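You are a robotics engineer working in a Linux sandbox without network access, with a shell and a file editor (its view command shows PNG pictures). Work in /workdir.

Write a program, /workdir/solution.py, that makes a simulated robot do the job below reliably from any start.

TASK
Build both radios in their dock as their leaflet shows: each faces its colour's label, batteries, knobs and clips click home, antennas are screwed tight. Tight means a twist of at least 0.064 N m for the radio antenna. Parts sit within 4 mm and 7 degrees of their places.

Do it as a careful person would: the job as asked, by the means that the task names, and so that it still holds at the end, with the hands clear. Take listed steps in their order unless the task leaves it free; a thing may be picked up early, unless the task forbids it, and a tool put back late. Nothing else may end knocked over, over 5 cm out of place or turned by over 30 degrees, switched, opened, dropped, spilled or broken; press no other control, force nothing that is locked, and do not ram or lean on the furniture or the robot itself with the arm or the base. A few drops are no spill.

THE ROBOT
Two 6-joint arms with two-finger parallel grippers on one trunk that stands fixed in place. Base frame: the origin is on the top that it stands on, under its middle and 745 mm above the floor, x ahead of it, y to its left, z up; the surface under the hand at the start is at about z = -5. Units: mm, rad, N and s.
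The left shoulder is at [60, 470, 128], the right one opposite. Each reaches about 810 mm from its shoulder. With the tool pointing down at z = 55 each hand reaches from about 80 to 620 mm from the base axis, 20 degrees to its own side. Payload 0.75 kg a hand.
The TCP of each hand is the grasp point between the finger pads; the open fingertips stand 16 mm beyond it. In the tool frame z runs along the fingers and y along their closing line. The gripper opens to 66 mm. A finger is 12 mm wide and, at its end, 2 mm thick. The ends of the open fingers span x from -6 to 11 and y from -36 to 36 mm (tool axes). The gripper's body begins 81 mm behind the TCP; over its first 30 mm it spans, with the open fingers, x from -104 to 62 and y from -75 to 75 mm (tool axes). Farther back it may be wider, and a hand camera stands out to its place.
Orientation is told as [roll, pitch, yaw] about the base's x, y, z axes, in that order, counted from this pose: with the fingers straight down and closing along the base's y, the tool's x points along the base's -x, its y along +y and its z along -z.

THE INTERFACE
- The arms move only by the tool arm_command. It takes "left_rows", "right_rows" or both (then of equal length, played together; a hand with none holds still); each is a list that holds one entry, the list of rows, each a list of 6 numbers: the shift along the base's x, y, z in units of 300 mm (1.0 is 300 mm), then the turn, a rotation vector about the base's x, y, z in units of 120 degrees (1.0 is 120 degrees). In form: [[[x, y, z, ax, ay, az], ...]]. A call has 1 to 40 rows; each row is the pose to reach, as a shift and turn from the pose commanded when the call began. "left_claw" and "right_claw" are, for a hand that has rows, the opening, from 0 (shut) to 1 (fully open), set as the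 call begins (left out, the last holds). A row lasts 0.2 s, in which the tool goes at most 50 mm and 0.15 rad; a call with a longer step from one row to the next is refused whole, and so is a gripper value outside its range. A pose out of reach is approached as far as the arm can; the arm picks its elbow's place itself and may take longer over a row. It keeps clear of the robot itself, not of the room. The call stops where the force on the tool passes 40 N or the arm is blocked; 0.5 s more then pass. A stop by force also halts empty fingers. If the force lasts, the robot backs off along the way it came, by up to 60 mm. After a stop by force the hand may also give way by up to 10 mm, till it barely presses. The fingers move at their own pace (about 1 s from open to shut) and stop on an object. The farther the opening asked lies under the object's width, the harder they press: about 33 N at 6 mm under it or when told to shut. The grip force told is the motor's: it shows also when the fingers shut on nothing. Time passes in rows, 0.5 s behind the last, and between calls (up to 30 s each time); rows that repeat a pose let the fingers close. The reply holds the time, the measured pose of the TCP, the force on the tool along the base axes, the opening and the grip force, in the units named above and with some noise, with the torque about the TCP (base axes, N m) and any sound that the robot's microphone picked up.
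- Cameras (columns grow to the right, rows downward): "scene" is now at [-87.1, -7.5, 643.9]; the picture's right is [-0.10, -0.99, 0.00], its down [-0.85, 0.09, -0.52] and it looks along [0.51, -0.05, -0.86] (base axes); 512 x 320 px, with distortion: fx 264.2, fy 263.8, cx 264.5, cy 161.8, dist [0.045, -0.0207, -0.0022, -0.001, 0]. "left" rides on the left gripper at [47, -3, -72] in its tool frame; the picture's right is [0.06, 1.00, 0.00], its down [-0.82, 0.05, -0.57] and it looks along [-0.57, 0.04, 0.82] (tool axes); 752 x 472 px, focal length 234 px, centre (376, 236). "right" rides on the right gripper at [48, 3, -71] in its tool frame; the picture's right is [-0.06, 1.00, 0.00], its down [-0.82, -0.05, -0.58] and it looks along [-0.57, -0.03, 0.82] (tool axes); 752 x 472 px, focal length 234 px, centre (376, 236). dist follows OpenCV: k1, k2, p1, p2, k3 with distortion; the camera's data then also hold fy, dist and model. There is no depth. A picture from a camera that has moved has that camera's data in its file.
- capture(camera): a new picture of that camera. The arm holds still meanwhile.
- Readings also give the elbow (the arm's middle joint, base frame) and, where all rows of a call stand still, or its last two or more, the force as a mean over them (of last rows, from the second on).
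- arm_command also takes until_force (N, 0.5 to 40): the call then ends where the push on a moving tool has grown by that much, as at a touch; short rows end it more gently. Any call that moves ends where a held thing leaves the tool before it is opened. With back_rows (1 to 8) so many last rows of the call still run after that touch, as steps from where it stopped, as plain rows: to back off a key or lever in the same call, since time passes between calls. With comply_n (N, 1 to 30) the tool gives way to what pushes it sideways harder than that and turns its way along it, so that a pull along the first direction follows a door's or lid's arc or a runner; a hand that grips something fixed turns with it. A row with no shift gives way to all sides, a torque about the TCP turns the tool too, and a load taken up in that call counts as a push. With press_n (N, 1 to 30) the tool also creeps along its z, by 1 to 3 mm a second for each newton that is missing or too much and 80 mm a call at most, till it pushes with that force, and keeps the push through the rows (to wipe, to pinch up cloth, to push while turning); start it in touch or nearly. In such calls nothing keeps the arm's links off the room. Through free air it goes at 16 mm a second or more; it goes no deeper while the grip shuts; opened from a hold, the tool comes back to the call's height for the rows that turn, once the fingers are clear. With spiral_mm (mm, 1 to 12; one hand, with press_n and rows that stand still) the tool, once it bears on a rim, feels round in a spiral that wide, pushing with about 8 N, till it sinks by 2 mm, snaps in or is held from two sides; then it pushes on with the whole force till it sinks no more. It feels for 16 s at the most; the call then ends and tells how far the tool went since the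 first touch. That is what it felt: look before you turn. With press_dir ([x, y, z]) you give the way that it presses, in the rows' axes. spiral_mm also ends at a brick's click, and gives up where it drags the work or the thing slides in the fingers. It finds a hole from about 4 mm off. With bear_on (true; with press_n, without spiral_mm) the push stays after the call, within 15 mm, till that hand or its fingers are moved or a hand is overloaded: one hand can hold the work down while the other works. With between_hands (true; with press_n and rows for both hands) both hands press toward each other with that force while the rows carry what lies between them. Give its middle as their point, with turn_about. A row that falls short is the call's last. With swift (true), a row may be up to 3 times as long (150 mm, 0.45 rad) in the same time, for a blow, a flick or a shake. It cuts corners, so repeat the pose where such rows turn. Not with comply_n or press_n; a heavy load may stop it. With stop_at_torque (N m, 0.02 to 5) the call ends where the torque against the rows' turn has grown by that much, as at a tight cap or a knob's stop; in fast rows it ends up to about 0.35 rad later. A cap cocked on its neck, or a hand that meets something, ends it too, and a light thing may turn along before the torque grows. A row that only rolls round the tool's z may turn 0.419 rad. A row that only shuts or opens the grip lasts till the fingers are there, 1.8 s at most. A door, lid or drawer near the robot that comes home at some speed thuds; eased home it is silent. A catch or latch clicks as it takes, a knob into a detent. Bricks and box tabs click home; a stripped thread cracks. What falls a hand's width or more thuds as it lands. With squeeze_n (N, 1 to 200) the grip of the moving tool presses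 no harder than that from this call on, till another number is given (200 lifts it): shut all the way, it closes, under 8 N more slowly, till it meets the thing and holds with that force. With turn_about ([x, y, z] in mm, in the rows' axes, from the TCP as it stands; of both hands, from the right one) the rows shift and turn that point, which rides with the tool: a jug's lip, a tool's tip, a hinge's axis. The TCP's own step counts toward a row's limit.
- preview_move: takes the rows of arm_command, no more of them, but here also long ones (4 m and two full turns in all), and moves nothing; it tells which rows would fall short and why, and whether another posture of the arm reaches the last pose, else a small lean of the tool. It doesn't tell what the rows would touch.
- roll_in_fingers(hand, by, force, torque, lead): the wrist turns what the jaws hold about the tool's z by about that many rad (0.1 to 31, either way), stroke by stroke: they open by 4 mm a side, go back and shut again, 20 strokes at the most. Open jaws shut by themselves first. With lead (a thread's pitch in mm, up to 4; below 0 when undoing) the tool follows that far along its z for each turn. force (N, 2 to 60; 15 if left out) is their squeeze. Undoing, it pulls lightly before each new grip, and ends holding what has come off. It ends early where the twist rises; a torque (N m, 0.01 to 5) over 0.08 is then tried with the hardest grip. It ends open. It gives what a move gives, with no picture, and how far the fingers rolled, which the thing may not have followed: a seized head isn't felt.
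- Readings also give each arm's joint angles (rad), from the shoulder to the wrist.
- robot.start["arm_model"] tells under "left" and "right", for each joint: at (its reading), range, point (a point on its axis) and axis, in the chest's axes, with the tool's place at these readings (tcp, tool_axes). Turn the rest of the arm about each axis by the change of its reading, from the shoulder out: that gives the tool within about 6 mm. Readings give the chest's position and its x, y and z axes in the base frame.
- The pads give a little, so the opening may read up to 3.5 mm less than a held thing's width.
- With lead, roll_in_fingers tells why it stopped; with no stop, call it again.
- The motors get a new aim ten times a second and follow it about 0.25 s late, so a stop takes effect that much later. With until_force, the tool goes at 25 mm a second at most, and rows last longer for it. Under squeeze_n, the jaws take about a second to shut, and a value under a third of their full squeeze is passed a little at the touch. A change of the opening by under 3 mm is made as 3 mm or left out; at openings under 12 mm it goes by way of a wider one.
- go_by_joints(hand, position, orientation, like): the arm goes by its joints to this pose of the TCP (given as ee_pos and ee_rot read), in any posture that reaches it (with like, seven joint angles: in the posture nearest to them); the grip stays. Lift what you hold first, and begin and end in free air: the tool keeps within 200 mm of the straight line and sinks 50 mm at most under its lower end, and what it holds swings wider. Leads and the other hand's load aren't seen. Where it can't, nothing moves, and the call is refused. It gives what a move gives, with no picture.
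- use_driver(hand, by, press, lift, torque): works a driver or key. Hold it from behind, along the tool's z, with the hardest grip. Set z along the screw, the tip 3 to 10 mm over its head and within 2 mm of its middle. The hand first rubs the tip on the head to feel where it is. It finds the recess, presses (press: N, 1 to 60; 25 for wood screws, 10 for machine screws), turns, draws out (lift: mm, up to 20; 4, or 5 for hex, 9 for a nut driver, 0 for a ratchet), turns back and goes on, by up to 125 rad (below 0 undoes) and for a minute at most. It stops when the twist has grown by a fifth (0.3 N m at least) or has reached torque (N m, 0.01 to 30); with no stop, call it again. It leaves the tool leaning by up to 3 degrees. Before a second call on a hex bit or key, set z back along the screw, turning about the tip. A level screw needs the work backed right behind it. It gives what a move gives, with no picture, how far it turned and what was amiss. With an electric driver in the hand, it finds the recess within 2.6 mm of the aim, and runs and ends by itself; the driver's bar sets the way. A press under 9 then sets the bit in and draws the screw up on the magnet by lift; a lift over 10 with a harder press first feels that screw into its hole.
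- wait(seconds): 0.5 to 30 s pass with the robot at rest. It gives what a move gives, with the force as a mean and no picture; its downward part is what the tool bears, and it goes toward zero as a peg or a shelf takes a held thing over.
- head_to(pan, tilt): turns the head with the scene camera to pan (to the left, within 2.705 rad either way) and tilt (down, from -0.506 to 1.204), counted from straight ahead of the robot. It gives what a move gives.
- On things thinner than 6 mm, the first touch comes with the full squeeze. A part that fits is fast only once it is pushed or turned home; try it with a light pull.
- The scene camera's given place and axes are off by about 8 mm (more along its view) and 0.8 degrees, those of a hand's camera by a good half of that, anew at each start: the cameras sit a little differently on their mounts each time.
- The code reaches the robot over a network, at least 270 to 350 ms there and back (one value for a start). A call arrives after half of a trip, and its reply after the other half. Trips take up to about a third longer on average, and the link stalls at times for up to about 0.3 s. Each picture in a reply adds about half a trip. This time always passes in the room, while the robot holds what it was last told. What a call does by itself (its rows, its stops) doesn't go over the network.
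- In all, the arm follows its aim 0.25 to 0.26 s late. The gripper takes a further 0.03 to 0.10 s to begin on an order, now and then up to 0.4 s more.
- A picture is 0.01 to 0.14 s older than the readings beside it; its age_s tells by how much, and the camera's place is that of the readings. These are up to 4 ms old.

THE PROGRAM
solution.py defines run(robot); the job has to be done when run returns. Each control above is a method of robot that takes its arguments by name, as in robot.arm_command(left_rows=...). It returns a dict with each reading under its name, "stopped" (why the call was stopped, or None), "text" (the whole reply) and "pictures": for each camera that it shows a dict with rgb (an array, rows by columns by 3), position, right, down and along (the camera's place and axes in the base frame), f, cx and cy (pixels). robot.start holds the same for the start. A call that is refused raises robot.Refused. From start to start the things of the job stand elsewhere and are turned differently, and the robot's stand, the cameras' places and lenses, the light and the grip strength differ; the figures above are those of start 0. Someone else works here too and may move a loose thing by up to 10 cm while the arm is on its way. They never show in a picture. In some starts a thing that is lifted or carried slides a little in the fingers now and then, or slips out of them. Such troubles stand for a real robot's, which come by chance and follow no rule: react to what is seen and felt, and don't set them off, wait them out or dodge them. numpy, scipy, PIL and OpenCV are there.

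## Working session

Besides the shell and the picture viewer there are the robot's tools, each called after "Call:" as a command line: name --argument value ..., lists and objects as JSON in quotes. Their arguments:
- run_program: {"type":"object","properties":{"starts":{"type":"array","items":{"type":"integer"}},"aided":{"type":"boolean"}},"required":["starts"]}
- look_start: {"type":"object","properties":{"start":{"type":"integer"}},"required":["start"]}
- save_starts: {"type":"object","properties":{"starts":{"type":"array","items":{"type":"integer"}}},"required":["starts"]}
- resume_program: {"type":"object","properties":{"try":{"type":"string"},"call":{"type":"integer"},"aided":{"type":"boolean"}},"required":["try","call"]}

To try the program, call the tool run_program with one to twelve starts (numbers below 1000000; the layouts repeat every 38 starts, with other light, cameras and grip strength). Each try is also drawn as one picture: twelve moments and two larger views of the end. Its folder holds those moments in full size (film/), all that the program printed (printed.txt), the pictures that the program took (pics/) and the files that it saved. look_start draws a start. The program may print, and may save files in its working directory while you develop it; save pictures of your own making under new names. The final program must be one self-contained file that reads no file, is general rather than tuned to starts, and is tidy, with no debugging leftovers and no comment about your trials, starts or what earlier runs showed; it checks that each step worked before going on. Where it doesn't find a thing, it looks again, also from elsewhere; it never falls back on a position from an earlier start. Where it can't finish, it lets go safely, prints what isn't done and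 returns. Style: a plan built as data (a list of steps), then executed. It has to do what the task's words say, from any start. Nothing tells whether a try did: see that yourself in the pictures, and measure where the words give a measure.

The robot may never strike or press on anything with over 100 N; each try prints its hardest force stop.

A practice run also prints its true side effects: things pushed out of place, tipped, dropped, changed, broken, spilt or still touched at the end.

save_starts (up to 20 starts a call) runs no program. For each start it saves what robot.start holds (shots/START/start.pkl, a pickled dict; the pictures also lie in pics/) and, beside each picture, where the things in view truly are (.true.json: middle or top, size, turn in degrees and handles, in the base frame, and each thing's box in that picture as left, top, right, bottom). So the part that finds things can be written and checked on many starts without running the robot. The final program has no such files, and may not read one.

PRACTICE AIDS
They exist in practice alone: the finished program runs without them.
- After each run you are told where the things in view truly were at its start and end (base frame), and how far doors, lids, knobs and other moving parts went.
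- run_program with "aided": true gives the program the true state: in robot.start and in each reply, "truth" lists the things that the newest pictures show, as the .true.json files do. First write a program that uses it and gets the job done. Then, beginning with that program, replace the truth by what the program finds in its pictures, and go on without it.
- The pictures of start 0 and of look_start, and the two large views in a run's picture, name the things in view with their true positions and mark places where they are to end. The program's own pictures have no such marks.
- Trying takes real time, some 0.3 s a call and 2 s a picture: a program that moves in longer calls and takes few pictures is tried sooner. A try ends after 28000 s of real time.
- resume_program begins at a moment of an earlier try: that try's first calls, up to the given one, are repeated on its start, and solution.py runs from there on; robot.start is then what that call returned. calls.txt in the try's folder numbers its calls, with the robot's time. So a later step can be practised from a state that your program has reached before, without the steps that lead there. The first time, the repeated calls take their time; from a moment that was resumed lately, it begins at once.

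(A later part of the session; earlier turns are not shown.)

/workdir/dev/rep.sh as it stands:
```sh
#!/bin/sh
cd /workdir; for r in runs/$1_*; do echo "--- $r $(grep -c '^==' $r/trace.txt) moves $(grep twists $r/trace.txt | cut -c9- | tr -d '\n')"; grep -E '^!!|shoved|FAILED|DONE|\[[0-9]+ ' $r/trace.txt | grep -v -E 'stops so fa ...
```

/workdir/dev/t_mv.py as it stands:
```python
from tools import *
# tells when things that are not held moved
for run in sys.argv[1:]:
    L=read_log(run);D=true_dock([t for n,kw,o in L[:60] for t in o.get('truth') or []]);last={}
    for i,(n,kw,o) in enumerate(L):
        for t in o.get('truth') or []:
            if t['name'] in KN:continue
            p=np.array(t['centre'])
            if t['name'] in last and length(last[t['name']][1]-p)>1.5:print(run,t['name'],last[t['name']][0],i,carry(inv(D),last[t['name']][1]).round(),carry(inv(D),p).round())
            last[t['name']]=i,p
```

Call:
run_program --starts '[62,51,63,38,39,40,41,42]' --aided true

```text
start 62: the program ran to its end; ended at 1482 s after 651 calls; force stops 0; side effects: none; picture: runs/037_start62/film.png
truly, at the start (base frame, mm): yellow radio body middle [340.0, 130.0, 65.0], turned -82.0 degrees; blue radio body middle [338.0, -280.0, 65.0], turned 73.0 degrees; battery pack middle [213.0, 23.0, 14.0], turned -38.0 degrees; grey channel knob middle [443.0, -57.0, 13.0], turned -9.0 degrees; red volume knob middle [427.0, 298.0, 15.0], turned 51.0 degrees; belt clip middle [279.0, 196.0, 10.0], turned -179.0 degrees; radio antenna middle [408.0, 268.0, 49.0], turned -94.0 degrees; battery pack middle [427.0, -296.0, 14.0], turned 63.0 degrees; grey channel knob middle [177.0, -362.0, 3.0], turned -180.0 degrees; belt clip middle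 [202.0, -177.0, 4.0], turned -114.0 degrees; radio antenna middle [365.0, -421.0, 49.0], turned -94.0 degrees; twin radio dock middle [317.0, -72.0, 27.0], turned -94.0 degrees; white parts board middle [327.0, -73.0, 32.0], turned -94.0 degrees; radio leaflet middle [601.0, -324.0, 129.0], turned -94.0 degrees; sauce pump leaflet middle [644.0, 133.0, 129.0], turned -94.0 degrees
truly, at the end (base frame, mm): yellow radio body middle [319.0, -22.0, 85.0], turned -93.0 degrees; blue radio body middle [313.0, -123.0, 85.0], turned -94.0 degrees; battery pack middle [329.0, -22.0, 91.0], turned -93.0 degrees; grey channel knob middle [310.0, -22.0, 147.0], turned -114.0 degrees; red volume knob middle [309.0, -41.0, 145.0], turned -105.0 degrees; belt clip middle [326.0, -123.0, 110.0], turned -94.0 degrees; radio antenna middle [311.0, -2.0, 179.0], turned -21.0 degrees; battery pack middle [323.0, -123.0, 91.0], turned -94.0 degrees; grey channel knob middle [304.0, -123.0, 147.0], turned -11.0 degrees; red volume knob middle [302.0, -141.0, 145.0], turned 53.0 degrees; belt clip middle [332.0, -23.0, 110.0], turned -94.0 degrees; radio antenna middle [305.0, -103.0, 179.0], turned -167.0 degrees; radio leaflet middle [601.0, -324.0, 129.0], turned -94.0 degrees

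start 51: the program ran to its end; ended at 1975 s after 883 calls; force stops 0; side effects: none; picture: runs/037_start51/film.png
truly, at the start (base frame, mm): yellow radio body middle [301.0, 148.0, 65.0], turned 74.0 degrees; blue radio body middle [234.0, -210.0, 65.0], turned -71.0 degrees; battery pack middle [190.0, 138.0, 14.0], turned 169.0 degrees; grey channel knob middle [314.0, 19.0, 13.0], turned -65.0 degrees; red volume knob middle [289.0, 264.0, 14.0], turned 148.0 degrees; belt clip middle [303.0, 322.0, 5.0], turned -17.0 degrees; radio antenna middle [226.0, 342.0, 48.0], turned -77.0 degrees; battery pack middle [337.0, -28.0, 14.0], turned -8.0 degrees; grey channel knob middle [412.0, -95.0, 7.0], turned 14.0 degrees; red volume knob middle [178.0, -338.0, 3.0], turned 115.0 degrees; belt clip middle [313.0, -274.0, 9.0], turned -38.0 degrees; radio antenna middle [383.0, -330.0, 48.0], turned -77.0 degrees; twin radio dock middle [236.0, -10.0, 27.0], turned -77.0 degrees; sauce pump leaflet middle [490.0, 281.0, 128.0], turned -77.0 degrees; white parts board middle [246.0, -7.0, 32.0], turned -77.0 degrees; radio leaflet middle [581.0, -191.0, 128.0], turned -78.0 degrees
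truly, at the end (base frame, mm): yellow radio body middle [225.0, 39.0, 85.0], turned -79.0 degrees; blue radio body middle [247.0, -58.0, 85.0], turned -78.0 degrees; battery pack middle [235.0, 41.0, 91.0], turned -79.0 degrees; grey channel knob middle [216.0, 36.0, 147.0], turned 168.0 degrees; red volume knob middle [220.0, 18.0, 145.0], turned -147.0 degrees; belt clip middle [238.0, 42.0, 109.0], turned -79.0 degrees; radio antenna middle [213.0, 56.0, 179.0], turned -50.0 degrees; battery pack middle [258.0, -56.0, 91.0], turned -78.0 degrees; grey channel knob middle [239.0, -61.0, 147.0], turned 1.0 degrees; red volume knob middle [242.0, -79.0, 145.0], turned -124.0 degrees; belt clip middle [260.0, -55.0, 109.0], turned -78.0 degrees; radio antenna middle [234.0, -41.0, 179.0], turned 117.0 degrees; sauce pump leaflet middle [490.0, 281.0, 128.0], turned -77.0 degrees

start 63: the program ran to its end; ended at 1593 s after 734 calls; force stops 1, the hardest at 43 N; side effects: none; picture: runs/037_start63/film.png
truly, at the start (base frame, mm): yellow radio body middle [189.0, 207.0, 66.0], turned 41.0 degrees; blue radio body middle [162.0, -337.0, 62.0], turned 130.0 degrees; battery pack middle [356.0, 183.0, 13.0], turned 109.0 degrees; grey channel knob middle [121.0, -115.0, 4.0], turned -157.0 degrees; red volume knob middle [79.0, 237.0, 4.0], turned 92.0 degrees; belt clip middle [319.0, 245.0, 10.0], turned -6.0 degrees; radio antenna middle [259.0, 349.0, 49.0], turned -81.0 degrees; battery pack middle [358.0, 49.0, 15.0], turned -45.0 degrees; grey channel knob middle [130.0, 106.0, 14.0], turned 177.0 degrees; red volume knob middle [288.0, -367.0, 15.0], turned 50.0 degrees; belt clip middle [344.0, -41.0, 10.0], turned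 174.0 degrees; radio antenna middle [368.0, -332.0, 49.0], turned -81.0 degrees; twin radio dock middle [244.0, -3.0, 28.0], turned -81.0 degrees; white parts board middle [254.0, -1.0, 33.0], turned -81.0 degrees; sauce pump leaflet middle [518.0, 269.0, 129.0], turned -81.0 degrees; radio leaflet middle [569.0, -221.0, 129.0], turned -74.0 degrees
truly, at the end (base frame, mm): yellow radio body middle [236.0, 46.0, 86.0], turned -83.0 degrees; blue radio body middle [252.0, -52.0, 86.0], turned -83.0 degrees; battery pack middle [247.0, 48.0, 92.0], turned -83.0 degrees; grey channel knob middle [243.0, -54.0, 148.0], turned -152.0 degrees; red volume knob middle [230.0, 26.0, 145.0], turned 22.0 degrees; belt clip middle [249.0, 48.0, 110.0], turned -83.0 degrees; radio antenna middle [225.0, 64.0, 179.0], turned 38.0 degrees; battery pack middle [263.0, -51.0, 92.0], turned -83.0 degrees; grey channel knob middle [228.0, 44.0, 148.0], turned 96.0 degrees; red volume knob middle [246.0, -73.0, 145.0], turned 48.0 degrees; belt clip middle [265.0, -51.0, 110.0], turned -83.0 degrees; radio antenna middle [241.0, -35.0, 179.0], turned 157.0 degrees; sauce pump leaflet middle [518.0, 269.0, 129.0], turned -81.0 degrees; radio leaflet middle [569.0, -221.0, 129.0], turned -74.0 degrees

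start 38: the program ran to its end; ended at 1659 s after 720 calls; force stops 0; side effects: none; picture: runs/037_start38/film.png
truly, at the start (base frame, mm): yellow radio body middle [509.0, 18.0, 25.0], turned -131.0 degrees; blue radio body middle [236.0, -388.0, 16.0], turned 40.0 degrees; battery pack middle [382.0, 341.0, 9.0], turned -39.0 degrees; grey channel knob middle [355.0, 296.0, 9.0], turned -119.0 degrees; red volume knob middle [395.0, 406.0, 10.0], turned -73.0 degrees; belt clip middle [443.0, 135.0, -1.0], turned 90.0 degrees; radio antenna middle [431.0, 381.0, 44.0], turned -97.0 degrees; battery pack middle [303.0, -319.0, 9.0], turned 174.0 degrees; grey channel knob middle [144.0, 16.0, -1.0], turned 150.0 degrees; red volume knob middle [409.0, -229.0, 10.0], turned -160.0 degrees; belt clip middle [269.0, -213.0, 5.0], turned 86.0 degrees; radio antenna middle [347.0, -304.0, 44.0], turned -97.0 degrees; twin radio dock middle [320.0, 47.0, 22.0], turned -97.0 degrees; white parts board middle [330.0, 46.0, 27.0], turned -97.0 degrees; radio leaflet middle [593.0, -239.0, 124.0], turned -96.0 degrees; sauce pump leaflet middle [659.0, 232.0, 124.0], turned -97.0 degrees
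truly, at the end (base frame, mm): yellow radio body middle [326.0, 96.0, 80.0], turned -99.0 degrees; blue radio body middle [314.0, -3.0, 80.0], turned -99.0 degrees; battery pack middle [337.0, 95.0, 86.0], turned -99.0 degrees; grey channel knob middle [317.0, 97.0, 143.0], turned 156.0 degrees; red volume knob middle [314.0, 79.0, 140.0], turned -166.0 degrees; belt clip middle [339.0, 94.0, 105.0], turned -99.0 degrees; radio antenna middle [320.0, 117.0, 174.0], turned -85.0 degrees; battery pack middle [324.0, -4.0, 86.0], turned -99.0 degrees; grey channel knob middle [305.0, -2.0, 143.0], turned 169.0 degrees; red volume knob middle [302.0, -21.0, 140.0], turned 106.0 degrees; belt clip middle [327.0, -5.0, 105.0], turned -100.0 degrees; radio antenna middle [308.0, 17.0, 174.0], turned -144.0 degrees

start 39: the program ran to its end; ended at 1633 s after 699 calls; force stops 0; side effects: none; picture: runs/037_start39/film.png
truly, at the start (base frame, mm): yellow radio body middle [455.0, 127.0, 10.0], turned 10.0 degrees; blue radio body middle [289.0, -199.0, 59.0], turned 93.0 degrees; battery pack middle [178.0, 62.0, 8.0], turned 43.0 degrees; grey channel knob middle [414.0, 394.0, 7.0], turned 7.0 degrees; red volume knob middle [361.0, -55.0, 9.0], turned -117.0 degrees; belt clip middle [262.0, 424.0, 0.0], turned 74.0 degrees; radio antenna middle [365.0, 371.0, 43.0], turned -92.0 degrees; battery pack middle [169.0, -231.0, 8.0], turned 60.0 degrees; grey channel knob middle [440.0, -191.0, -2.0], turned -179.0 degrees; red volume knob middle [384.0, -284.0, 9.0], turned 28.0 degrees; belt clip middle [168.0, -361.0, -2.0], turned 88.0 degrees; radio antenna middle [336.0, -318.0, 43.0], turned -92.0 degrees; radio leaflet middle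 [548.0, -243.0, 123.0], turned -85.0 degrees; sauce pump leaflet middle [608.0, 241.0, 123.0], turned -92.0 degrees; twin radio dock middle [281.0, 30.0, 21.0], turned -92.0 degrees; white parts board middle [291.0, 29.0, 26.0], turned -92.0 degrees
truly, at the end (base frame, mm): yellow radio body middle [283.0, 80.0, 79.0], turned -95.0 degrees; blue radio body middle [277.0, -21.0, 79.0], turned -93.0 degrees; battery pack middle [293.0, 79.0, 85.0], turned -94.0 degrees; grey channel knob middle [274.0, 80.0, 142.0], turned -93.0 degrees; red volume knob middle [272.0, 61.0, 139.0], turned 150.0 degrees; belt clip middle [296.0, 79.0, 104.0], turned -94.0 degrees; radio antenna middle [275.0, 100.0, 173.0], turned -66.0 degrees; battery pack middle [287.0, -21.0, 85.0], turned -93.0 degrees; grey channel knob middle [268.0, -21.0, 142.0], turned 142.0 degrees; red volume knob middle [267.0, -40.0, 139.0], turned 41.0 degrees; belt clip middle [290.0, -21.0, 104.0], turned -93.0 degrees; radio antenna middle [269.0, -2.0, 173.0], turned 117.0 degrees; radio leaflet middle [548.0, -243.0, 123.0], turned -85.0 degrees

start 40: the program ran to its end; ended at 1476 s after 664 calls; force stops 0; side effects: none; picture: runs/037_start40/film.png
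truly, at the start (base frame, mm): yellow radio body middle [289.0, 203.0, 61.0], turned -27.0 degrees; blue radio body middle [155.0, -353.0, 61.0], turned 8.0 degrees; battery pack middle [215.0, 166.0, 10.0], turned 59.0 degrees; grey channel knob middle [345.0, 349.0, 9.0], turned 141.0 degrees; red volume knob middle [191.0, 296.0, 1.0], turned 44.0 degrees; belt clip middle [315.0, 276.0, 6.0], turned 90.0 degrees; radio antenna middle [382.0, 318.0, 45.0], turned -95.0 degrees; battery pack middle [240.0, -175.0, 10.0], turned -31.0 degrees; grey channel knob middle [196.0, -29.0, 9.0], turned -127.0 degrees; red volume knob middle [373.0, -319.0, 11.0], turned -33.0 degrees; belt clip middle [404.0, -183.0, 3.0], turned 159.0 degrees; radio antenna middle [322.0, -370.0, 45.0], turned -95.0 degrees; radio leaflet middle [558.0, -287.0, 125.0], turned -93.0 degrees; sauce pump leaflet middle [614.0, 177.0, 125.0], turned -95.0 degrees; twin radio dock middle [282.0, -20.0, 23.0], turned -95.0 degrees; white parts board middle [292.0, -21.0, 28.0], turned -95.0 degrees
truly, at the end (base frame, mm): yellow radio body middle [286.0, 30.0, 81.0], turned -97.0 degrees; blue radio body middle [277.0, -70.0, 81.0], turned -97.0 degrees; battery pack middle [297.0, 29.0, 87.0], turned -97.0 degrees; grey channel knob middle [277.0, 30.0, 143.0], turned -180.0 degrees; red volume knob middle [275.0, 12.0, 141.0], turned 133.0 degrees; belt clip middle [299.0, 29.0, 106.0], turned -98.0 degrees; radio antenna middle [280.0, 50.0, 175.0], turned -67.0 degrees; battery pack middle [288.0, -71.0, 87.0], turned -97.0 degrees; grey channel knob middle [268.0, -70.0, 143.0], turned 144.0 degrees; red volume knob middle [266.0, -88.0, 141.0], turned -155.0 degrees; belt clip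 middle [290.0, -71.0, 106.0], turned -97.0 degrees; radio antenna middle [271.0, -50.0, 175.0], turned 112.0 degrees; radio leaflet middle [558.0, -287.0, 125.0], turned -93.0 degrees

start 41: the program ran to its end; ended at 1305 s after 588 calls; force stops 0; side effects: none; picture: runs/037_start41/film.png
truly, at the start (base frame, mm): yellow radio body middle [398.0, 21.0, 66.0], turned -173.0 degrees; blue radio body middle [203.0, -301.0, 66.0], turned -109.0 degrees; battery pack middle [424.0, 170.0, 13.0], turned 8.0 degrees; grey channel knob middle [232.0, 468.0, 4.0], turned 50.0 degrees; red volume knob middle [213.0, 19.0, 15.0], turned -58.0 degrees; belt clip middle [312.0, 450.0, 4.0], turned 146.0 degrees; radio antenna middle [350.0, 419.0, 49.0], turned -88.0 degrees; battery pack middle [278.0, -315.0, 14.0], turned -163.0 degrees; grey channel knob middle [315.0, -253.0, 14.0], turned -163.0 degrees; red volume knob middle [284.0, -187.0, 15.0], turned -77.0 degrees; belt clip middle [356.0, -161.0, 20.0], turned -155.0 degrees; radio antenna middle [369.0, -271.0, 49.0], turned -88.0 degrees; sauce pump leaflet middle [597.0, 306.0, 130.0], turned -88.0 degrees; radio leaflet middle [583.0, -147.0, 130.0], turned -85.0 degrees; twin radio dock middle [290.0, 72.0, 28.0], turned -88.0 degrees; white parts board middle [300.0, 73.0, 33.0], turned -88.0 degrees
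truly, at the end (base frame, mm): yellow radio body middle [288.0, 122.0, 86.0], turned -90.0 degrees; blue radio body middle [291.0, 22.0, 86.0], turned -90.0 degrees; battery pack middle [298.0, 123.0, 92.0], turned -90.0 degrees; grey channel knob middle [279.0, 121.0, 148.0], turned -116.0 degrees; red volume knob middle [279.0, 103.0, 146.0], turned 44.0 degrees; belt clip middle [301.0, 122.0, 110.0], turned -89.0 degrees; radio antenna middle [279.0, 141.0, 180.0], turned -30.0 degrees; battery pack middle [301.0, 22.0, 92.0], turned -90.0 degrees; grey channel knob middle [282.0, 21.0, 148.0], turned -122.0 degrees; red volume knob middle [282.0, 3.0, 146.0], turned 115.0 degrees; belt clip middle [304.0, 22.0, 110.0], turned -91.0 degrees; radio antenna middle [282.0, 41.0, 180.0], turned -31.0 degrees; sauce pump leaflet middle [597.0, 306.0, 130.0], turned -88.0 degrees

start 42: the program ran to its end; ended at 1248 s after 545 calls; force stops 0; side effects: none; picture: runs/037_start42/film.png
truly, at the start (base frame, mm): yellow radio body middle [248.0, 362.0, 61.0], turned -161.0 degrees; blue radio body middle [158.0, -188.0, 61.0], turned 90.0 degrees; battery pack middle [259.0, 235.0, 10.0], turned 98.0 degrees; grey channel knob middle [331.0, 248.0, 9.0], turned 162.0 degrees; red volume knob middle [430.0, 290.0, 10.0], turned -135.0 degrees; belt clip middle [212.0, 297.0, -1.0], turned -86.0 degrees; radio antenna middle [388.0, 328.0, 44.0], turned -96.0 degrees; battery pack middle [162.0, -353.0, 10.0], turned -139.0 degrees; grey channel knob middle [151.0, -40.0, -1.0], turned -176.0 degrees; red volume knob middle [233.0, -132.0, 10.0], turned -122.0 degrees; belt clip middle [345.0, -221.0, 5.0], turned 112.0 degrees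; radio antenna middle [320.0, -359.0, 44.0], turned -96.0 degrees; radio leaflet middle [534.0, -320.0, 125.0], turned -104.0 degrees; sauce pump leaflet middle [619.0, 184.0, 125.0], turned -96.0 degrees
truly, at the end (base frame, mm): yellow radio body middle [289.0, 41.0, 81.0], turned -96.0 degrees; blue radio body middle [279.0, -58.0, 81.0], turned -98.0 degrees; battery pack middle [300.0, 40.0, 87.0], turned -96.0 degrees; grey channel knob middle [280.0, 41.0, 143.0], turned 56.0 degrees; red volume knob middle [278.0, 23.0, 141.0], turned -153.0 degrees; belt clip middle [302.0, 40.0, 105.0], turned -96.0 degrees; radio antenna middle [282.0, 61.0, 175.0], turned 101.0 degrees; battery pack middle [290.0, -60.0, 87.0], turned -98.0 degrees; grey channel knob middle [270.0, -58.0, 143.0], turned 127.0 degrees; red volume knob middle [268.0, -76.0, 141.0], turned -80.0 degrees; belt clip middle [292.0, -60.0, 105.0], turned -98.0 degrees; radio antenna middle [273.0, -38.0, 175.0], turned -68.0 degrees; radio leaflet middle [534.0, -320.0, 125.0], turned -104.0 degrees
```

```bash
cd /workdir; sh dev/rep.sh 037; grep -n -B8 -A6 "force on the tool passed" runs/037_start63/trace.txt | cut -c1-200; grep -v entered runs/037_start51/trace.txt | grep -B7 -A3 "^!!" | cut -c1-170 | head -120
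```

```text
--- runs/037_start38 30 moves  (14.3 16.7 11.9) (15.3 17.3 17.9)
!! the grey knob lies the other way round
!! the grey knob lies the other way round
DONE
--- runs/037_start39 23 moves  (17.7 22 12.7) (14.3 17.6 21.9)
!! there is no way to take the clip
DONE
--- runs/037_start40 26 moves  (13.7 9.2 12.9) (15 9.2 11.1)
!! the part is not in the fingers
!! the grey knob lies the other way round
DONE
--- runs/037_start41 21 moves  (10.7 19.7 16.2) (8.6 -1.7 -0.8) (6.9 6.9 13.4) (12.9 12.1 10.9)
  [562 arm_command] stopped in row 22 (left hand): the held thing left the tool; the commanded pose is now the
  [564 arm_command] stopped in row 3 (left hand): the held thing left the tool; the commanded pose is now the 
  [571 arm_command] stopped in row 5 (left hand): the held thing left the tool; the commanded pose is now the 
DONE
--- runs/037_start42 21 moves  (7.4 14.5 19.1) (11.8 14.1 18.5)
DONE
--- runs/037_start51 32 moves  (6.4 1 4.5) (8.7 12.9 16.9) (7.5 10.9 10.7)
!! the grey knob did not click home
!! the grey knob did not click home
!! the red knob did not click home
!! the red knob is not where it was
!! the red knob did not click home
!! the red knob did not click home
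!! the red knob did not click home
!! the red knob lies the other way round
DONE
--- runs/037_start62 24 moves  (11.1 11.8 10.5) (11.8 10.2 9.2)
  [415 arm_command] heard: thud | stopped in row 23 (right hand): the held thing left the tool; the commanded 
DONE
--- runs/037_start63 26 moves  (17.2 11.8 14.9) (13.2 13.7 15.8)
  [188 arm_command] stopped in row 5 (right hand): the held thing left the tool; the commanded pose is now the
  [297 arm_command] stopped in row 3 (left hand): the force on the tool passed its limit at 43 N (the readings
!! the grey knob did not click home
!! the grey knob did not click home
DONE
131-  pressed 12 0 (0.2 0 0.4 0 -0.1 -0.1) (-0.4 0.7 11.8)
132-  pressed 20 0 (0.1 -0.1 0.2 0 -0.1 -0.1) (1.8 -5 20.7)
133-  pressed 28 0 (-0.7 -0.6 -3.1 0 0.2 -0.2) (0.5 -0.4 25.7)
134-  pressed 30 0 (-0.6 -0.5 -3.1 0 0.4 -0.1) (1.5 -6.1 32.9)
135-  pressed 32 0 (-0.7 -0.5 -3.1 -0.2 0.6 -0.2) (1.3 -2.9 28.1)
136-  pressed 34 0 (-0.7 -0.5 -3.2 -0.2 0.7 -0.2) (-2.5 4.4 28)
137-! the grey knob did not click home
138-  #293 grey knob 0.97 moved (-0.3 0.1 -5.4 0.1 -2 0) true (-173 -51 37.5) err (0.3 1 1.6) tilt 2/2
139:  [297 arm_command] stopped in row 3 (left hand): the force on the tool passed its limit at 43 N (the readings are from after the stop); the commanded pose is now the measured one
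140-  parked (-1.2 0.2 4.1 0 0 -0.2) (0.9 -0.8 5.4)
141-!! the grey knob did not click home
142-  found grey knob (-175.8 -50.5 11.9) 0.57/0.73 tilt 3 hole -1.05 err 0.5
143-== grey knob -1 left 1.39 last (0 0 1) lean [3, 1] (14.8, 26.8, 0.0) 
144-  #308 grey knob 0.89 true (-176.2 -50 0.5) err (-0.4 -0.3 0.4) tilt 0/3
145-  confirm 0.6 50.58 -1.81
  pressed 28 0 (-0.4 -0.9 -1.9 1 0.1 -1) (-0.6 -5 26.2)
  pressed 30 0 (-0.4 -1 -2 1.3 0.3 -0.8) (-3.1 0.7 26.7)
  pressed 32 0 (-0.2 -0.9 -2.1 1.3 0.5 -0.9) (-1.6 -3.2 31.8)
  pressed 34 0 (-0.2 -0.9 -2.1 1.3 0.5 -0.9) (-1.2 -1.7 34)
! the grey knob did not click home
  #251 grey knob 0.94 moved (-0.3 0 -3.5 0 -2.4 0) true (-150.5 69.9 40.5) err (1.2 0.1 0.6) tilt 1/3
  parked (-0.3 0.2 2.6 0.2 -0.1 -0.2) (-3.3 4.2 15.8)
!! the grey knob did not click home
  found grey knob (-149.7 69.8 11.5) 0.57/0.67 tilt 1 hole -1.20 err 0.4
== grey knob -1 left 1.54 last (0 0 1) lean [1, 1] (14.8, 26.8, 0.0) 
  #266 grey knob 0.93 true (-150.2 69.4 0.5) err (0.3 0.1 0) tilt 0/1
--
  pressed 28 0 (-0.7 -0.1 -0.9 0.9 -0.4 -0.6) (1 -8.8 26.1)
  pressed 30 0 (-0.6 0 -1 0.9 -0.4 -0.6) (0.2 -5.5 25.3)
  pressed 32 0 (-0.9 -0.1 -1.1 1.1 -0.4 -0.6) (-0.3 -2.9 25.8)
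  pressed 34 0 (-0.7 -0.2 -1.1 1.5 0 -0.6) (0.2 -3.6 31.6)
! the grey knob did not click home
  #289 grey knob 0.88 moved (-0.2 0 -2.9 -0.1 -1.1 0) true (-145.6 70.5 38.5) err (-0.5 0.1 0.6) tilt 1/1
  parked (-2.4 -0.9 1.9 0.1 0.5 0.2) (-5.4 5.6 17)
!! the grey knob did not click home
== grey knob -1 left 1.51 last (0 0 1) lean [3, 1] (14.8, 26.8, 0.0) 
  #307 grey knob 0.91 true (-152.7 68.8 0.5) err (0 -0.1 0.3) tilt 0/3
  confirm 0.67 53.4 -1.89
--
  pressed 28 0 (-2.7 0.5 -2.4 1.5 1.2 -0.6) (-0.4 -3.7 19.7)
  pressed 30 0 (-1.8 0.6 -2.4 1.4 1.7 -0.7) (-2.4 1 23.3)
  pressed 32 0 (-1.7 0.7 -2.4 1.5 1.8 -0.5) (-1.7 1.6 25.7)
  pressed 34 0 (-1.7 0.6 -2.5 1.7 1.9 -0.2) (-1.8 0.6 26.5)
! the red knob did not click home
  #425 red knob 1.00 moved (-1 0 -3.4 0 -1.2 0) true (-252.8 116.9 45.1) err (0.4 0.1 0.8) tilt 8/7
  parked (0 -1.3 2.1 -0.2 -0.2 -0.1) (-4.5 3.7 22.3)
!! the red knob did not click home
== red knob -1 left 1.64 last (0 0 1) lean [3, 1] (14.2, 26.2, 0.0) 
  #440 red knob 0.00 true (-198.6 87.3 0) err (-56.9 27.1 0.6) tilt 0/3
  confirm 0.0 26.21 -0.71
! the red knob is not where it was
!! the red knob is not where it was
  found red knob (-197.4 87 8.1) 0.69/0.93 tilt 3 hole -1.32 err 1.0
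== red knob -1 left 2.08 last (0 0 1) lean [3, 1] (14.2, 26.2, 0.0) 
  #453 red knob 0.83 true (-198 86.9 0) err (0.9 0.2 -0.4) tilt 0/3
--
  pressed 28 0 (-0.4 -0.6 -1.8 1.1 0.4 -0.3) (-0.6 -1.6 25.9)
  pressed 30 0 (-0.4 -0.6 -1.9 1 0.4 -0.3) (-0.7 -2.4 28.5)
  pressed 32 0 (-0.2 -0.6 -2 1 0.7 -0.4) (-1.9 -0.3 32.7)
  pressed 34 0 (-0.3 -0.4 -2 0.9 0.7 -0.4) (-0.9 -3.4 33.5)
! the red knob did not click home
  #474 red knob 0.88 moved (-0.1 0 -4 -0.1 -0.5 0) true (-194.6 88.2 39) err (0.4 -0.3 0.7) tilt 3/2
  parked (0.1 -0.9 3.5 0.1 0 -0.2) (-3.6 2.2 22.9)
!! the red knob did not click home
  found red knob (-197.2 86.6 8.9) 0.51/0.72 tilt 3 hole -1.02 err 0.5
== red knob -1 left 1.8 last (0 0 1) lean [3, 1] (14.2, 26.2, 0.0) 
  #492 red knob 1.00 true (-197.4 86.4 0) err (0.1 -0.4 0.4) tilt 0/3
--
  pressed 28 0 (-1.6 0.1 -2.4 1.2 1 -0.7) (-0.2 -5.3 22.4)
  pressed 30 0 (-1.6 -0.1 -2.5 1.6 1.4 -0.9) (-0.4 -1.6 23.6)
  pressed 32 0 (-1.1 0.1 -2.6 1.2 1.5 -0.9) (-2.5 -1.2 26.8)
  pressed 34 0 (-0.9 0 -2.7 1.8 1.7 -1) (-1.2 1.9 29.4)
! the red knob did not click home
  #514 red knob 0.87 moved (-0.9 0 -3.5 0 -0.8 0) true (-195.4 85.8 44) err (0.2 0.8 0.2) tilt 6/4
  parked (-1 0.5 1.6 0.4 0.3 -0.5) (-5.7 6.4 16.5)
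!! the red knob did not click home
== red knob -1 left 1.68 last (0 0 1) lean [2, 1] (14.2, 26.2, 0.0) 
  #530 red knob 0.94 true (-198.8 85.9 0) err (0.1 0.1 0.5) tilt 0/2
  confirm 0.7 25.69 -2.11
--
  pressed 28 0 (-0.4 -0.1 -2.6 0.6 0.2 -0.7) (-2.7 -0.3 23.4)
  pressed 30 0 (-0.6 -0.2 -2.6 1.1 0.3 -0.4) (-2.2 2 25.4)
  pressed 32 0 (-0.6 -0.1 -2.6 0.7 0.5 -0.5) (-0.8 -2.1 29)
  pressed 34 0 (-0.6 -0.2 -2.7 0.8 0.5 -0.5) (-1.6 2.1 29.5)
! the red knob did not click home
  #562 red knob 1.00 moved (-0.3 0 -3.3 0 -1.8 0) true (-197.3 86.8 38) err (0.3 -0.2 0) tilt 0/0
  parked (0.8 -0.6 1.2 -0.1 -0.1 0) (0.2 -0.4 13.9)
!! the red knob did not click home
== red knob -1 left 1.74 last (0 0 1) lean [1, 1] (14.2, 26.2, 0.0) 
  #575 red knob 0.99 true (-197.8 84.8 0) err (0 0 0.2) tilt 0/1
  confirm 0.75 26.56 -2.08
--
  gripped 12.8 (0.5 0 -0.2 -0.1 -0.1 0)
  #618 red knob 0.91 moved (0.3 0 0.3 0 -0.7 0) true (247.8 -29.5 34) err (1.2 -0.8 0.4) tilt 179/0
  parked (0.7 -1 0.7 0.1 -0.3 -0.2) (-6.7 -5.4 16.6)
== red knob 1 right 1.87 last (0 0 1) lean [0, 1] (14.2, 26.2, 0.0) 
  #625 red knob 1.00 true (249.8 -30 0) err (0.9 -0.1 -0.3) tilt 180/0
  confirm 0.8 26.73 0.87
! the red knob lies the other way round
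!! the red knob lies the other way round
== red knob 1 right 6.21 (208.2 -87.8 7) (-1 -0.3 0) lean [45, 45] (14.2, 26.2, 3.0) 
  #628 red knob 1.00 true (249.8 -30 17) err (0.7 0.2 -0.2) tilt 180/180
  confirm 0.76 27.78 -1.57
```

```bash
cd /workdir && grep -A16 "^== red knob -1 left.*last\|^== grey knob -1 left.*last" runs/037_start51/trace.txt | grep "==\|gripped\|entered\|lowered\|pressed [12]\|snap" | cut -c1-150; echo;  grep -A19 "^== grey knob -1 left.*last" runs/037_start63/trace.txt | grep "==\|gripped\|entered\|lowered\|pressed [12]\|snap" | cut -c1-150
```

```text
== grey knob -1 left 1.5 last (0 0 1) lean [0, 0] (14.8, 26.8, 0.0) 
  gripped 13.4 (-0.1 0 -1.7 0 0 0)
  entered (0.8 -0.2 -6.4) (1.2 -4.8 8.7)
  lowered (0.6 0 1.6 0.3 -0.2 0) (3.3 -7.4 7.5) inf
  pressed 12 0 (0.5 -0.2 1.4 0.4 -0.1 -0.1) (-0.1 0.5 12.4)
  pressed 20 0 (-0.1 -0.6 0.1 0.8 -0.1 -0.3) (1.8 -4.8 21.3)
  pressed 28 0 (-0.4 -0.9 -1.9 1 0.1 -1) (-0.6 -5 26.2)
== grey knob -1 left 1.54 last (0 0 1) lean [1, 1] (14.8, 26.8, 0.0) 
  gripped 13.2 (-1.1 0 -2.7 0 -0.2 0)
  entered (2.1 0.1 -2.4) (-1.7 3.7 -0.3)
  entered (2.6 0.3 -5.7) (0.2 -2.8 3)
  lowered (2.5 0.5 2.4 0.1 -0.4 0.1) (1 -4.7 1.5) inf
  pressed 12 0 (2.2 0.6 1.7 0.4 -0.4 -0.2) (-1.8 1.4 10)
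  pressed 20 0 (1.7 0.4 1.4 0.7 -0.8 -0.3) (-0.4 -3.8 18.5)
  pressed 28 0 (-0.7 -0.1 -0.9 0.9 -0.4 -0.6) (1 -8.8 26.1)
== grey knob -1 left 1.51 last (0 0 1) lean [3, 1] (14.8, 26.8, 0.0) 
  gripped 13.0 (-0.1 0 -1.8 0.1 0.2 0)
  entered (-1.2 0.4 -2.1) (1 -5.1 8.7)
  entered (0.3 0.1 -1.7) (0 -0.9 16.5)
  entered (1.8 0.7 -5.2) (1.2 -5.9 2.5)
  lowered (1 0.6 -0.8 0 0 0.1) (-0.8 -1.8 6.1) inf
  pressed 12 0 (1.2 0.4 -1 0.4 0 -0.1) (-1 -0.3 9)
  pressed 20 0 (1.2 0.5 -1 0.7 -0.3 -0.2) (-0.5 -2.2 17.3)
  [327 arm_command] heard: snap
  pressed 28 1 (-1 -0.4 -4.7 1.1 0.1 -0.4) (-0.1 -2.5 22.5)
== red knob -1 left 2.02 last (0 0 1) lean [5, 1] (14.2, 26.2, 0.0) 
  gripped 13.4 (-1.1 0 0 0 0.1 0)
  entered (-0.5 0.4 -3.1) (3.2 -10.3 2.4)
  lowered (-1.2 0.4 1.2 0.3 0 -0.3) (1.4 -4.4 5.8) inf
  pressed 12 0 (-1.4 0.4 1 0.6 0.1 -0.6) (2.2 -8.7 10)
  pressed 20 0 (-1.6 0.6 0.8 0.9 0.2 -0.6) (2.8 -8.8 17.3)
  pressed 28 0 (-2.7 0.5 -2.4 1.5 1.2 -0.6) (-0.4 -3.7 19.7)
== red knob -1 left 1.64 last (0 0 1) lean [3, 1] (14.2, 26.2, 0.0) 
== red knob -1 left 2.08 last (0 0 1) lean [3, 1] (14.2, 26.2, 0.0) 
  gripped 13.2 (-0.6 0 -1 0.1 0.2 0)
  entered (-0.1 -0.2 -6.8) (1.6 -3.7 2.9)
  lowered (0.7 -0.3 1.1 0.2 -0.1 -0.1) (1.1 -5.7 11.4) inf
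  pressed 12 0 (0.3 -0.2 1 0.3 -0.1 -0.1) (-0.4 1.8 13.6)
  pressed 20 0 (-0.2 0 -0.3 0.7 0 -0.2) (1.3 -4.4 22.2)
  pressed 28 0 (-0.4 -0.6 -1.8 1.1 0.4 -0.3) (-0.6 -1.6 25.9)
== red knob -1 left 1.8 last (0 0 1) lean [3, 1] (14.2, 26.2, 0.0) 
  gripped 13.4 (-0.7 0 -0.4 0 -0.1 0)
  entered (0.4 0.1 -3.1) (-0.3 -0.9 1.8)
  lowered (-0.4 0.7 1.8 0.3 -0.3 -0.4) (0.6 0 5.6) inf
  pressed 12 0 (-1.3 0.4 1.4 0.3 0 -0.5) (1.1 -4.7 9.5)
  pressed 20 0 (-1 0.1 0.9 0.9 0.2 -0.8) (0.6 -4.4 18.1)
  pressed 28 0 (-1.6 0.1 -2.4 1.2 1 -0.7) (-0.2 -5.3 22.4)
== red knob -1 left 1.68 last (0 0 1) lean [2, 1] (14.2, 26.2, 0.0) 
  gripped 13.4 (0 0 -1.3 0 -0.3 0)
  entered (2.9 1.4 0.1) (1.6 -5 10.1)
  entered (3.6 0.5 0) (2.2 -6.9 11.6)
  entered (1.2 0.7 -4.5) (2.3 -2.6 1.8)
  lowered (0.7 0.4 1.2 0 -0.1 -0.1) (2 -6.7 4.4) inf
  pressed 12 0 (0.7 0.3 0.8 0 -0.2 -0.1) (-0.8 -0.6 12.5)
  pressed 20 0 (0.3 -0.1 0.7 0.6 -0.1 -0.4) (-0.8 -0.2 19.7)
  pressed 28 0 (-0.4 -0.1 -2.6 0.6 0.2 -0.7) (-2.7 -0.3 23.4)
== red knob -1 left 1.74 last (0 0 1) lean [1, 1] (14.2, 26.2, 0.0) 
  gripped 13.0 (-0.6 0 0.3 -0.1 0.2 0)
  entered (-0.8 0.3 -4.1) (0.4 -2.8 4.1)
  lowered (-0.7 0.1 1.7 0.3 -0.4 0) (-1.9 4.2 2.6) inf
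  pressed 12 0 (-1.3 0.1 1.4 0.5 -0.2 -0.3) (-0.6 -1.1 10.1)
  pressed 20 0 (-0.9 -0.2 0.9 1.2 0.2 -0.6) (-0.5 -3.7 15.3)
  pressed 28 0 (-1.9 -0.3 -3.1 1.5 1 -0.8) (-2 -2.6 20.2)
  [597 arm_command] heard: snap

== grey knob -1 left 1.48 last (0 0 1) lean [0, 1] (14.8, 26.8, 0.0) 
  gripped 13.2 (0.7 0 -1.7 -0.1 0.2 0)
  entered (1 0.8 -5.5) (0.4 -1.4 2.8)
  lowered (0.6 0.3 0.6 0.1 -0.2 -0.1) (2.4 -6.5 9.2) inf
  pressed 12 0 (0.2 0 0.4 0 -0.1 -0.1) (-0.4 0.7 11.8)
  pressed 20 0 (0.1 -0.1 0.2 0 -0.1 -0.1) (1.8 -5 20.7)
  pressed 28 0 (-0.7 -0.6 -3.1 0 0.2 -0.2) (0.5 -0.4 25.7)
== grey knob -1 left 1.39 last (0 0 1) lean [3, 1] (14.8, 26.8, 0.0) 
  gripped 13.5 (-0.9 0 -1.4 0 0 0)
  entered (2.3 1 -4.9) (0.6 -0.4 1.9)
  lowered (1.8 0.5 2.1 0.1 -0.3 -0.1) (1.8 -6.8 2.2) inf
  pressed 12 0 (1.8 0.4 1.7 -0.1 -0.3 0) (1.3 -1.6 12.1)
  pressed 20 0 (0.8 0 1.3 -0.2 -0.8 0.1) (0.4 -1.6 18)
  pressed 28 0 (-0.3 0.3 -2.3 -0.3 -0.5 0.2) (0.5 -2.1 22.6)
== grey knob -1 left 1.45 last (0 0 1) lean [1, 1] (14.8, 26.8, 0.0) 
  gripped 13.5 (0.5 0 0.5 0.1 -0.2 0)
  entered (0.2 0.4 -4.6) (-0.2 -2.5 2.6)
  lowered (0.7 0.3 1.2 0 -0.3 0) (-0.1 -1.5 11) inf
  pressed 12 0 (0.2 -0.1 1 0 -0.1 0) (0.2 0.1 13.1)
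  pressed 20 0 (0.1 -0.2 0.8 0 0 0.1) (1.7 -5.5 21.4)
  [365 arm_command] heard: snap
  pressed 28 1 (-0.2 -0.3 -4.9 -0.2 0.6 -0.1) (3 -10.9 28.2)
== grey knob 1 right 5.91 (100 -90 0.1) (0 0 1) lean [47, 45] (14.8, 26.8, 3.0) 
```

```bash
cd /workdir && grep -c "^!! .*did not click" runs/*/trace.txt | grep -v ":0"; for f in $(grep -l "^!! the clip did not click" runs/*/trace.txt); do echo $f; grep -B16 "^! the clip did not click" $f | cut -c1-140 | head -40; done; grep -B14 "^! the grey knob did not click" runs/036_start43/trace.txt | cut -c1-140
```

```text
runs/029_start7/trace.txt:1
runs/030_start15/trace.txt:1
runs/032_start11/trace.txt:2
runs/033_start16/trace.txt:1
runs/034_start9/trace.txt:1
runs/035_start35/trace.txt:1
runs/036_start43/trace.txt:1
runs/037_start51/trace.txt:6
runs/037_start63/trace.txt:2
  confirm 0.63 53.77 -0.93
  gripped 13.5 (-0.1 0 -0.7 -0.3 0.6 0)
  #261 grey knob 0.99 moved (-0.3 -0.1 1.7 -0.1 3.3 0) true (-50.7 -10.3 162.5) err (-0.4 0.3 -1.5) tilt 1/3
  #261 yellow body 0.94 true (-51.4 -0.5 19.5) err (1.1 0.3 0.5) tilt 0/0
  #263 grey knob 1.00 moved (-0.2 -0.1 0.5 0 0.4 0) true (-49.3 -9.1 145.5) err (-1.4 0.6 -3) tilt 3/1
  #263 yellow body 0.87 true (-51.2 -0.5 19.5) err (0.9 0.3 0.5) tilt 0/0
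  entered (0.8 1.6 -3.1) (1.9 -4.2 4.2)
  lowered (0.5 1.3 4.8 0.6 -0.5 0.5) (-0.5 1 6.5) inf
  pressed 12 0 (0.7 1.3 4.8 0.9 -0.3 0.3) (0.5 -1.6 14.9)
  pressed 20 0 (0.6 1 4.7 1.6 -0.4 0) (2.2 -4.3 21.8)
  pressed 28 0 (-0.8 -0.7 -6.5 1 0.9 0) (0 -2.9 23)
  pressed 30 0 (-0.7 -0.6 -6.5 1 1.1 -0.1) (1.1 -4.7 26.3)
  pressed 32 0 (-0.8 -0.8 -6.5 0.9 1.2 -0.1) (-3.4 6.1 21)
  pressed 34 0 (-0.7 -0.6 -6.6 0.8 1.2 -0.1) (-4.5 4.2 25.9)
! the grey knob did not click home
```

```bash
cd /workdir && for r in 029_start7 030_start15 032_start11 033_start16 034_start9 035_start35; do echo $r; grep -B12 "^! .* did not click" runs/$r/trace.txt | grep -v "pressed 3[02]\|body" | cut -c1-140 | head -12; done
```

```text
029_start7
  pressed 33  (-2.8 6 -0.2 3.1 0.3 -0.7) (-2.3 -3.5 22.4)
trim 5 (0.1 0.1 1.1) (-0.2 1 -0.1)
  pressed 12  (0.1 2 0.5 0.9 0 -0.2) (-0.2 -0.7 14.3)
  pressed 20  (0.3 3.7 0.6 1.9 0 -0.4) (-0.3 -1.6 21.4)
  pressed 28  (0.2 7.7 1 3.1 0 -0.6) (2.6 -5.1 33)
  pressed 33  (-0.7 11.8 1.2 3.6 0 -0.7) (-0.8 -1.6 28.7)
! the battery did not click home
030_start15
  pressed 12 0 (0.1 -2.3 -11.8 -1.3 1.5 0.1) (0.8 -0.1 2.6)
  pressed 20 0 (0 -1.8 -14.2 -1.9 1.8 0.2) (-2 4.7 8.9)
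  pressed 28 0 (0.1 -1.6 -14.3 -2.5 1.7 0.2) (1.7 -1.2 18.1)
  pressed 34 0 (0.1 -1.4 -14.3 -3.6 1.6 0.1) (-1.2 4 22.7)
  pressed 12 0 (-1 -2.7 -0.4 -0.6 -0.1 0.3) (4.1 -5.7 12.7)
  pressed 20 0 (-0.9 -2.4 -0.4 -1.3 -0.1 0.3) (1 0.9 17.8)
  pressed 28 0 (-0.8 -2.2 -0.5 -1.9 -0.1 0.3) (0.7 1.6 24.6)
  pressed 34 0 (0.4 -0.9 -0.8 -2.7 0.2 0.4) (0.4 1.4 32.8)
! the grey knob did not click home
032_start11
  #354 grey knob 1.00 moved (0.2 0 1.2 0.1 1 0) true (-46.5 -8.3 163.5) err (-0.9 -1.1 -2.1) tilt 1/1
  #356 grey knob 0.96 moved (0.1 0 0.1 0 1 0) true (-48.6 -8.4 144.5) err (-1.5 -0.6 -2.1) tilt 0/1
  entered (1.3 0.1 -9.2) (1.5 -3.7 10.2)
  lowered (1 0 -1.2 -0.3 0 0) (0 -1.3 5.7)
  pressed 12 0 (0.9 -0.3 -1.5 -0.1 -0.2 0) (0.7 -0.3 14.1)
  pressed 20 0 (0.3 -0.4 -2.2 -0.1 -0.2 0) (2.9 -4.3 21.5)
  pressed 28 0 (0 -0.2 -5.2 -0.3 0.3 0) (2 -3.8 28)
  pressed 34 0 (0 -0.2 -5.3 -0.6 0.3 0) (2.1 -3.5 37.9)
! the grey knob did not click home
--
  #517 grey knob 0.96 moved (-0.1 0 11.6 -0.1 -0.4 0) true (-45.8 -8.3 162.5) err (-2.8 -0.8 -10.8) tilt 2/0
  #519 grey knob 0.93 moved (0 0 -0.3 0 -0.2 0) true (-44.9 -8.3 149.5) err (-3.5 -0.6 -10.2) tilt 2/1
033_start16
  #287 grey knob 0.98 moved (-0.1 0 -0.3 0.1 -1.4 0) true (-49.1 -9.6 161.5) err (1.1 -0.6 0.2) tilt 2/2
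  #289 grey knob 0.96 moved (0 0 0.3 0.1 0.3 0) true (-49.3 -8.6 145.5) err (0.9 0.5 0.4) tilt 2/2
  entered (0.6 0.1 -7.4) (1.8 -5.3 11.3)
  lowered (0.7 0.2 0.7 0 -0.3 0.2) (2.4 -5.6 9.3)
  pressed 12 0 (0.7 -0.1 0.6 -0.5 -0.5 0.5) (0.5 -1.1 14.9)
  pressed 20 0 (0.2 -0.5 0.4 -1.2 -0.9 0.9) (3.5 -0.8 21.9)
  pressed 28 0 (-0.2 -0.1 -4.4 -2.1 -0.8 1.2) (5.1 -4.3 26.7)
  pressed 34 0 (-0.4 -0.1 -4.3 -2.4 -0.9 1.1) (3.7 -1.2 30.6)
! the grey knob did not click home
034_start9
  #360 grey knob 0.95 moved (-0.1 0 -1 0.2 -2.7 0) true (49.5 -7.3 161.5) err (-1 -0.3 1.3) tilt 0/3
  #362 grey knob 0.97 moved (0.1 0 -0.2 0.1 -0.4 0) true (50.8 -9.4 141.5) err (-1 -0.5 1.8) tilt 3/0
  entered (0.5 -0.1 -5.3) (4.2 9.5 2.2)
  lowered (0.5 0.2 2.4 0.3 0.1 0.2) (0.5 1.4 6.9) inf
  pressed 12 0 (0.5 0.3 2.1 0.7 -0.2 0.5) (-0.2 3.9 10.4)
  pressed 20 0 (0.8 -0.4 1.7 1.2 -0.7 0.7) (-2.1 1.5 18.4)
  pressed 28 0 (1.9 -0.1 -2.6 1.5 -1.8 1.2) (-0.6 3.5 22)
  pressed 34 0 (1.3 0.1 -3.1 1.7 -2.6 1) (-3.7 -2.7 26)
! the grey knob did not click home
035_start35
trim 5 (-0.4 -0.2 0.8) (0.1 1.1 -0.3)
  entered (2.9 -1.5 -1.7) (3.4 -9.2 2.1)
  entered (3.4 -2 -0.5) (4.3 -12.9 5.6)
trim 5 (4.4 2.1 0.8) (0.1 0.2 0.1)
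  entered (-3 5.2 -14) (2.6 -4.5 1.4)
  lowered (3.6 -5.5 7.2 0.1 -1.8 -0.3) (4.6 -13 8.2) inf
  pressed 12 0 (4.3 -6.1 1.3 -1 -1.6 -0.4) (-1.5 3.6 5.6)
  pressed 20 0 (4.2 -7.8 1.6 -1.9 -2.3 -1.4) (-0.4 -2.1 13.9)
  pressed 28 0 (5.8 -11.9 0.9 -3.4 -3.1 -1.8) (-0.6 -1.6 18.6)
  pressed 34 0 (6.8 -14.4 -0.1 -4 -3.5 -2) (3.7 -15.3 30.3)
! the red knob did not click home
```

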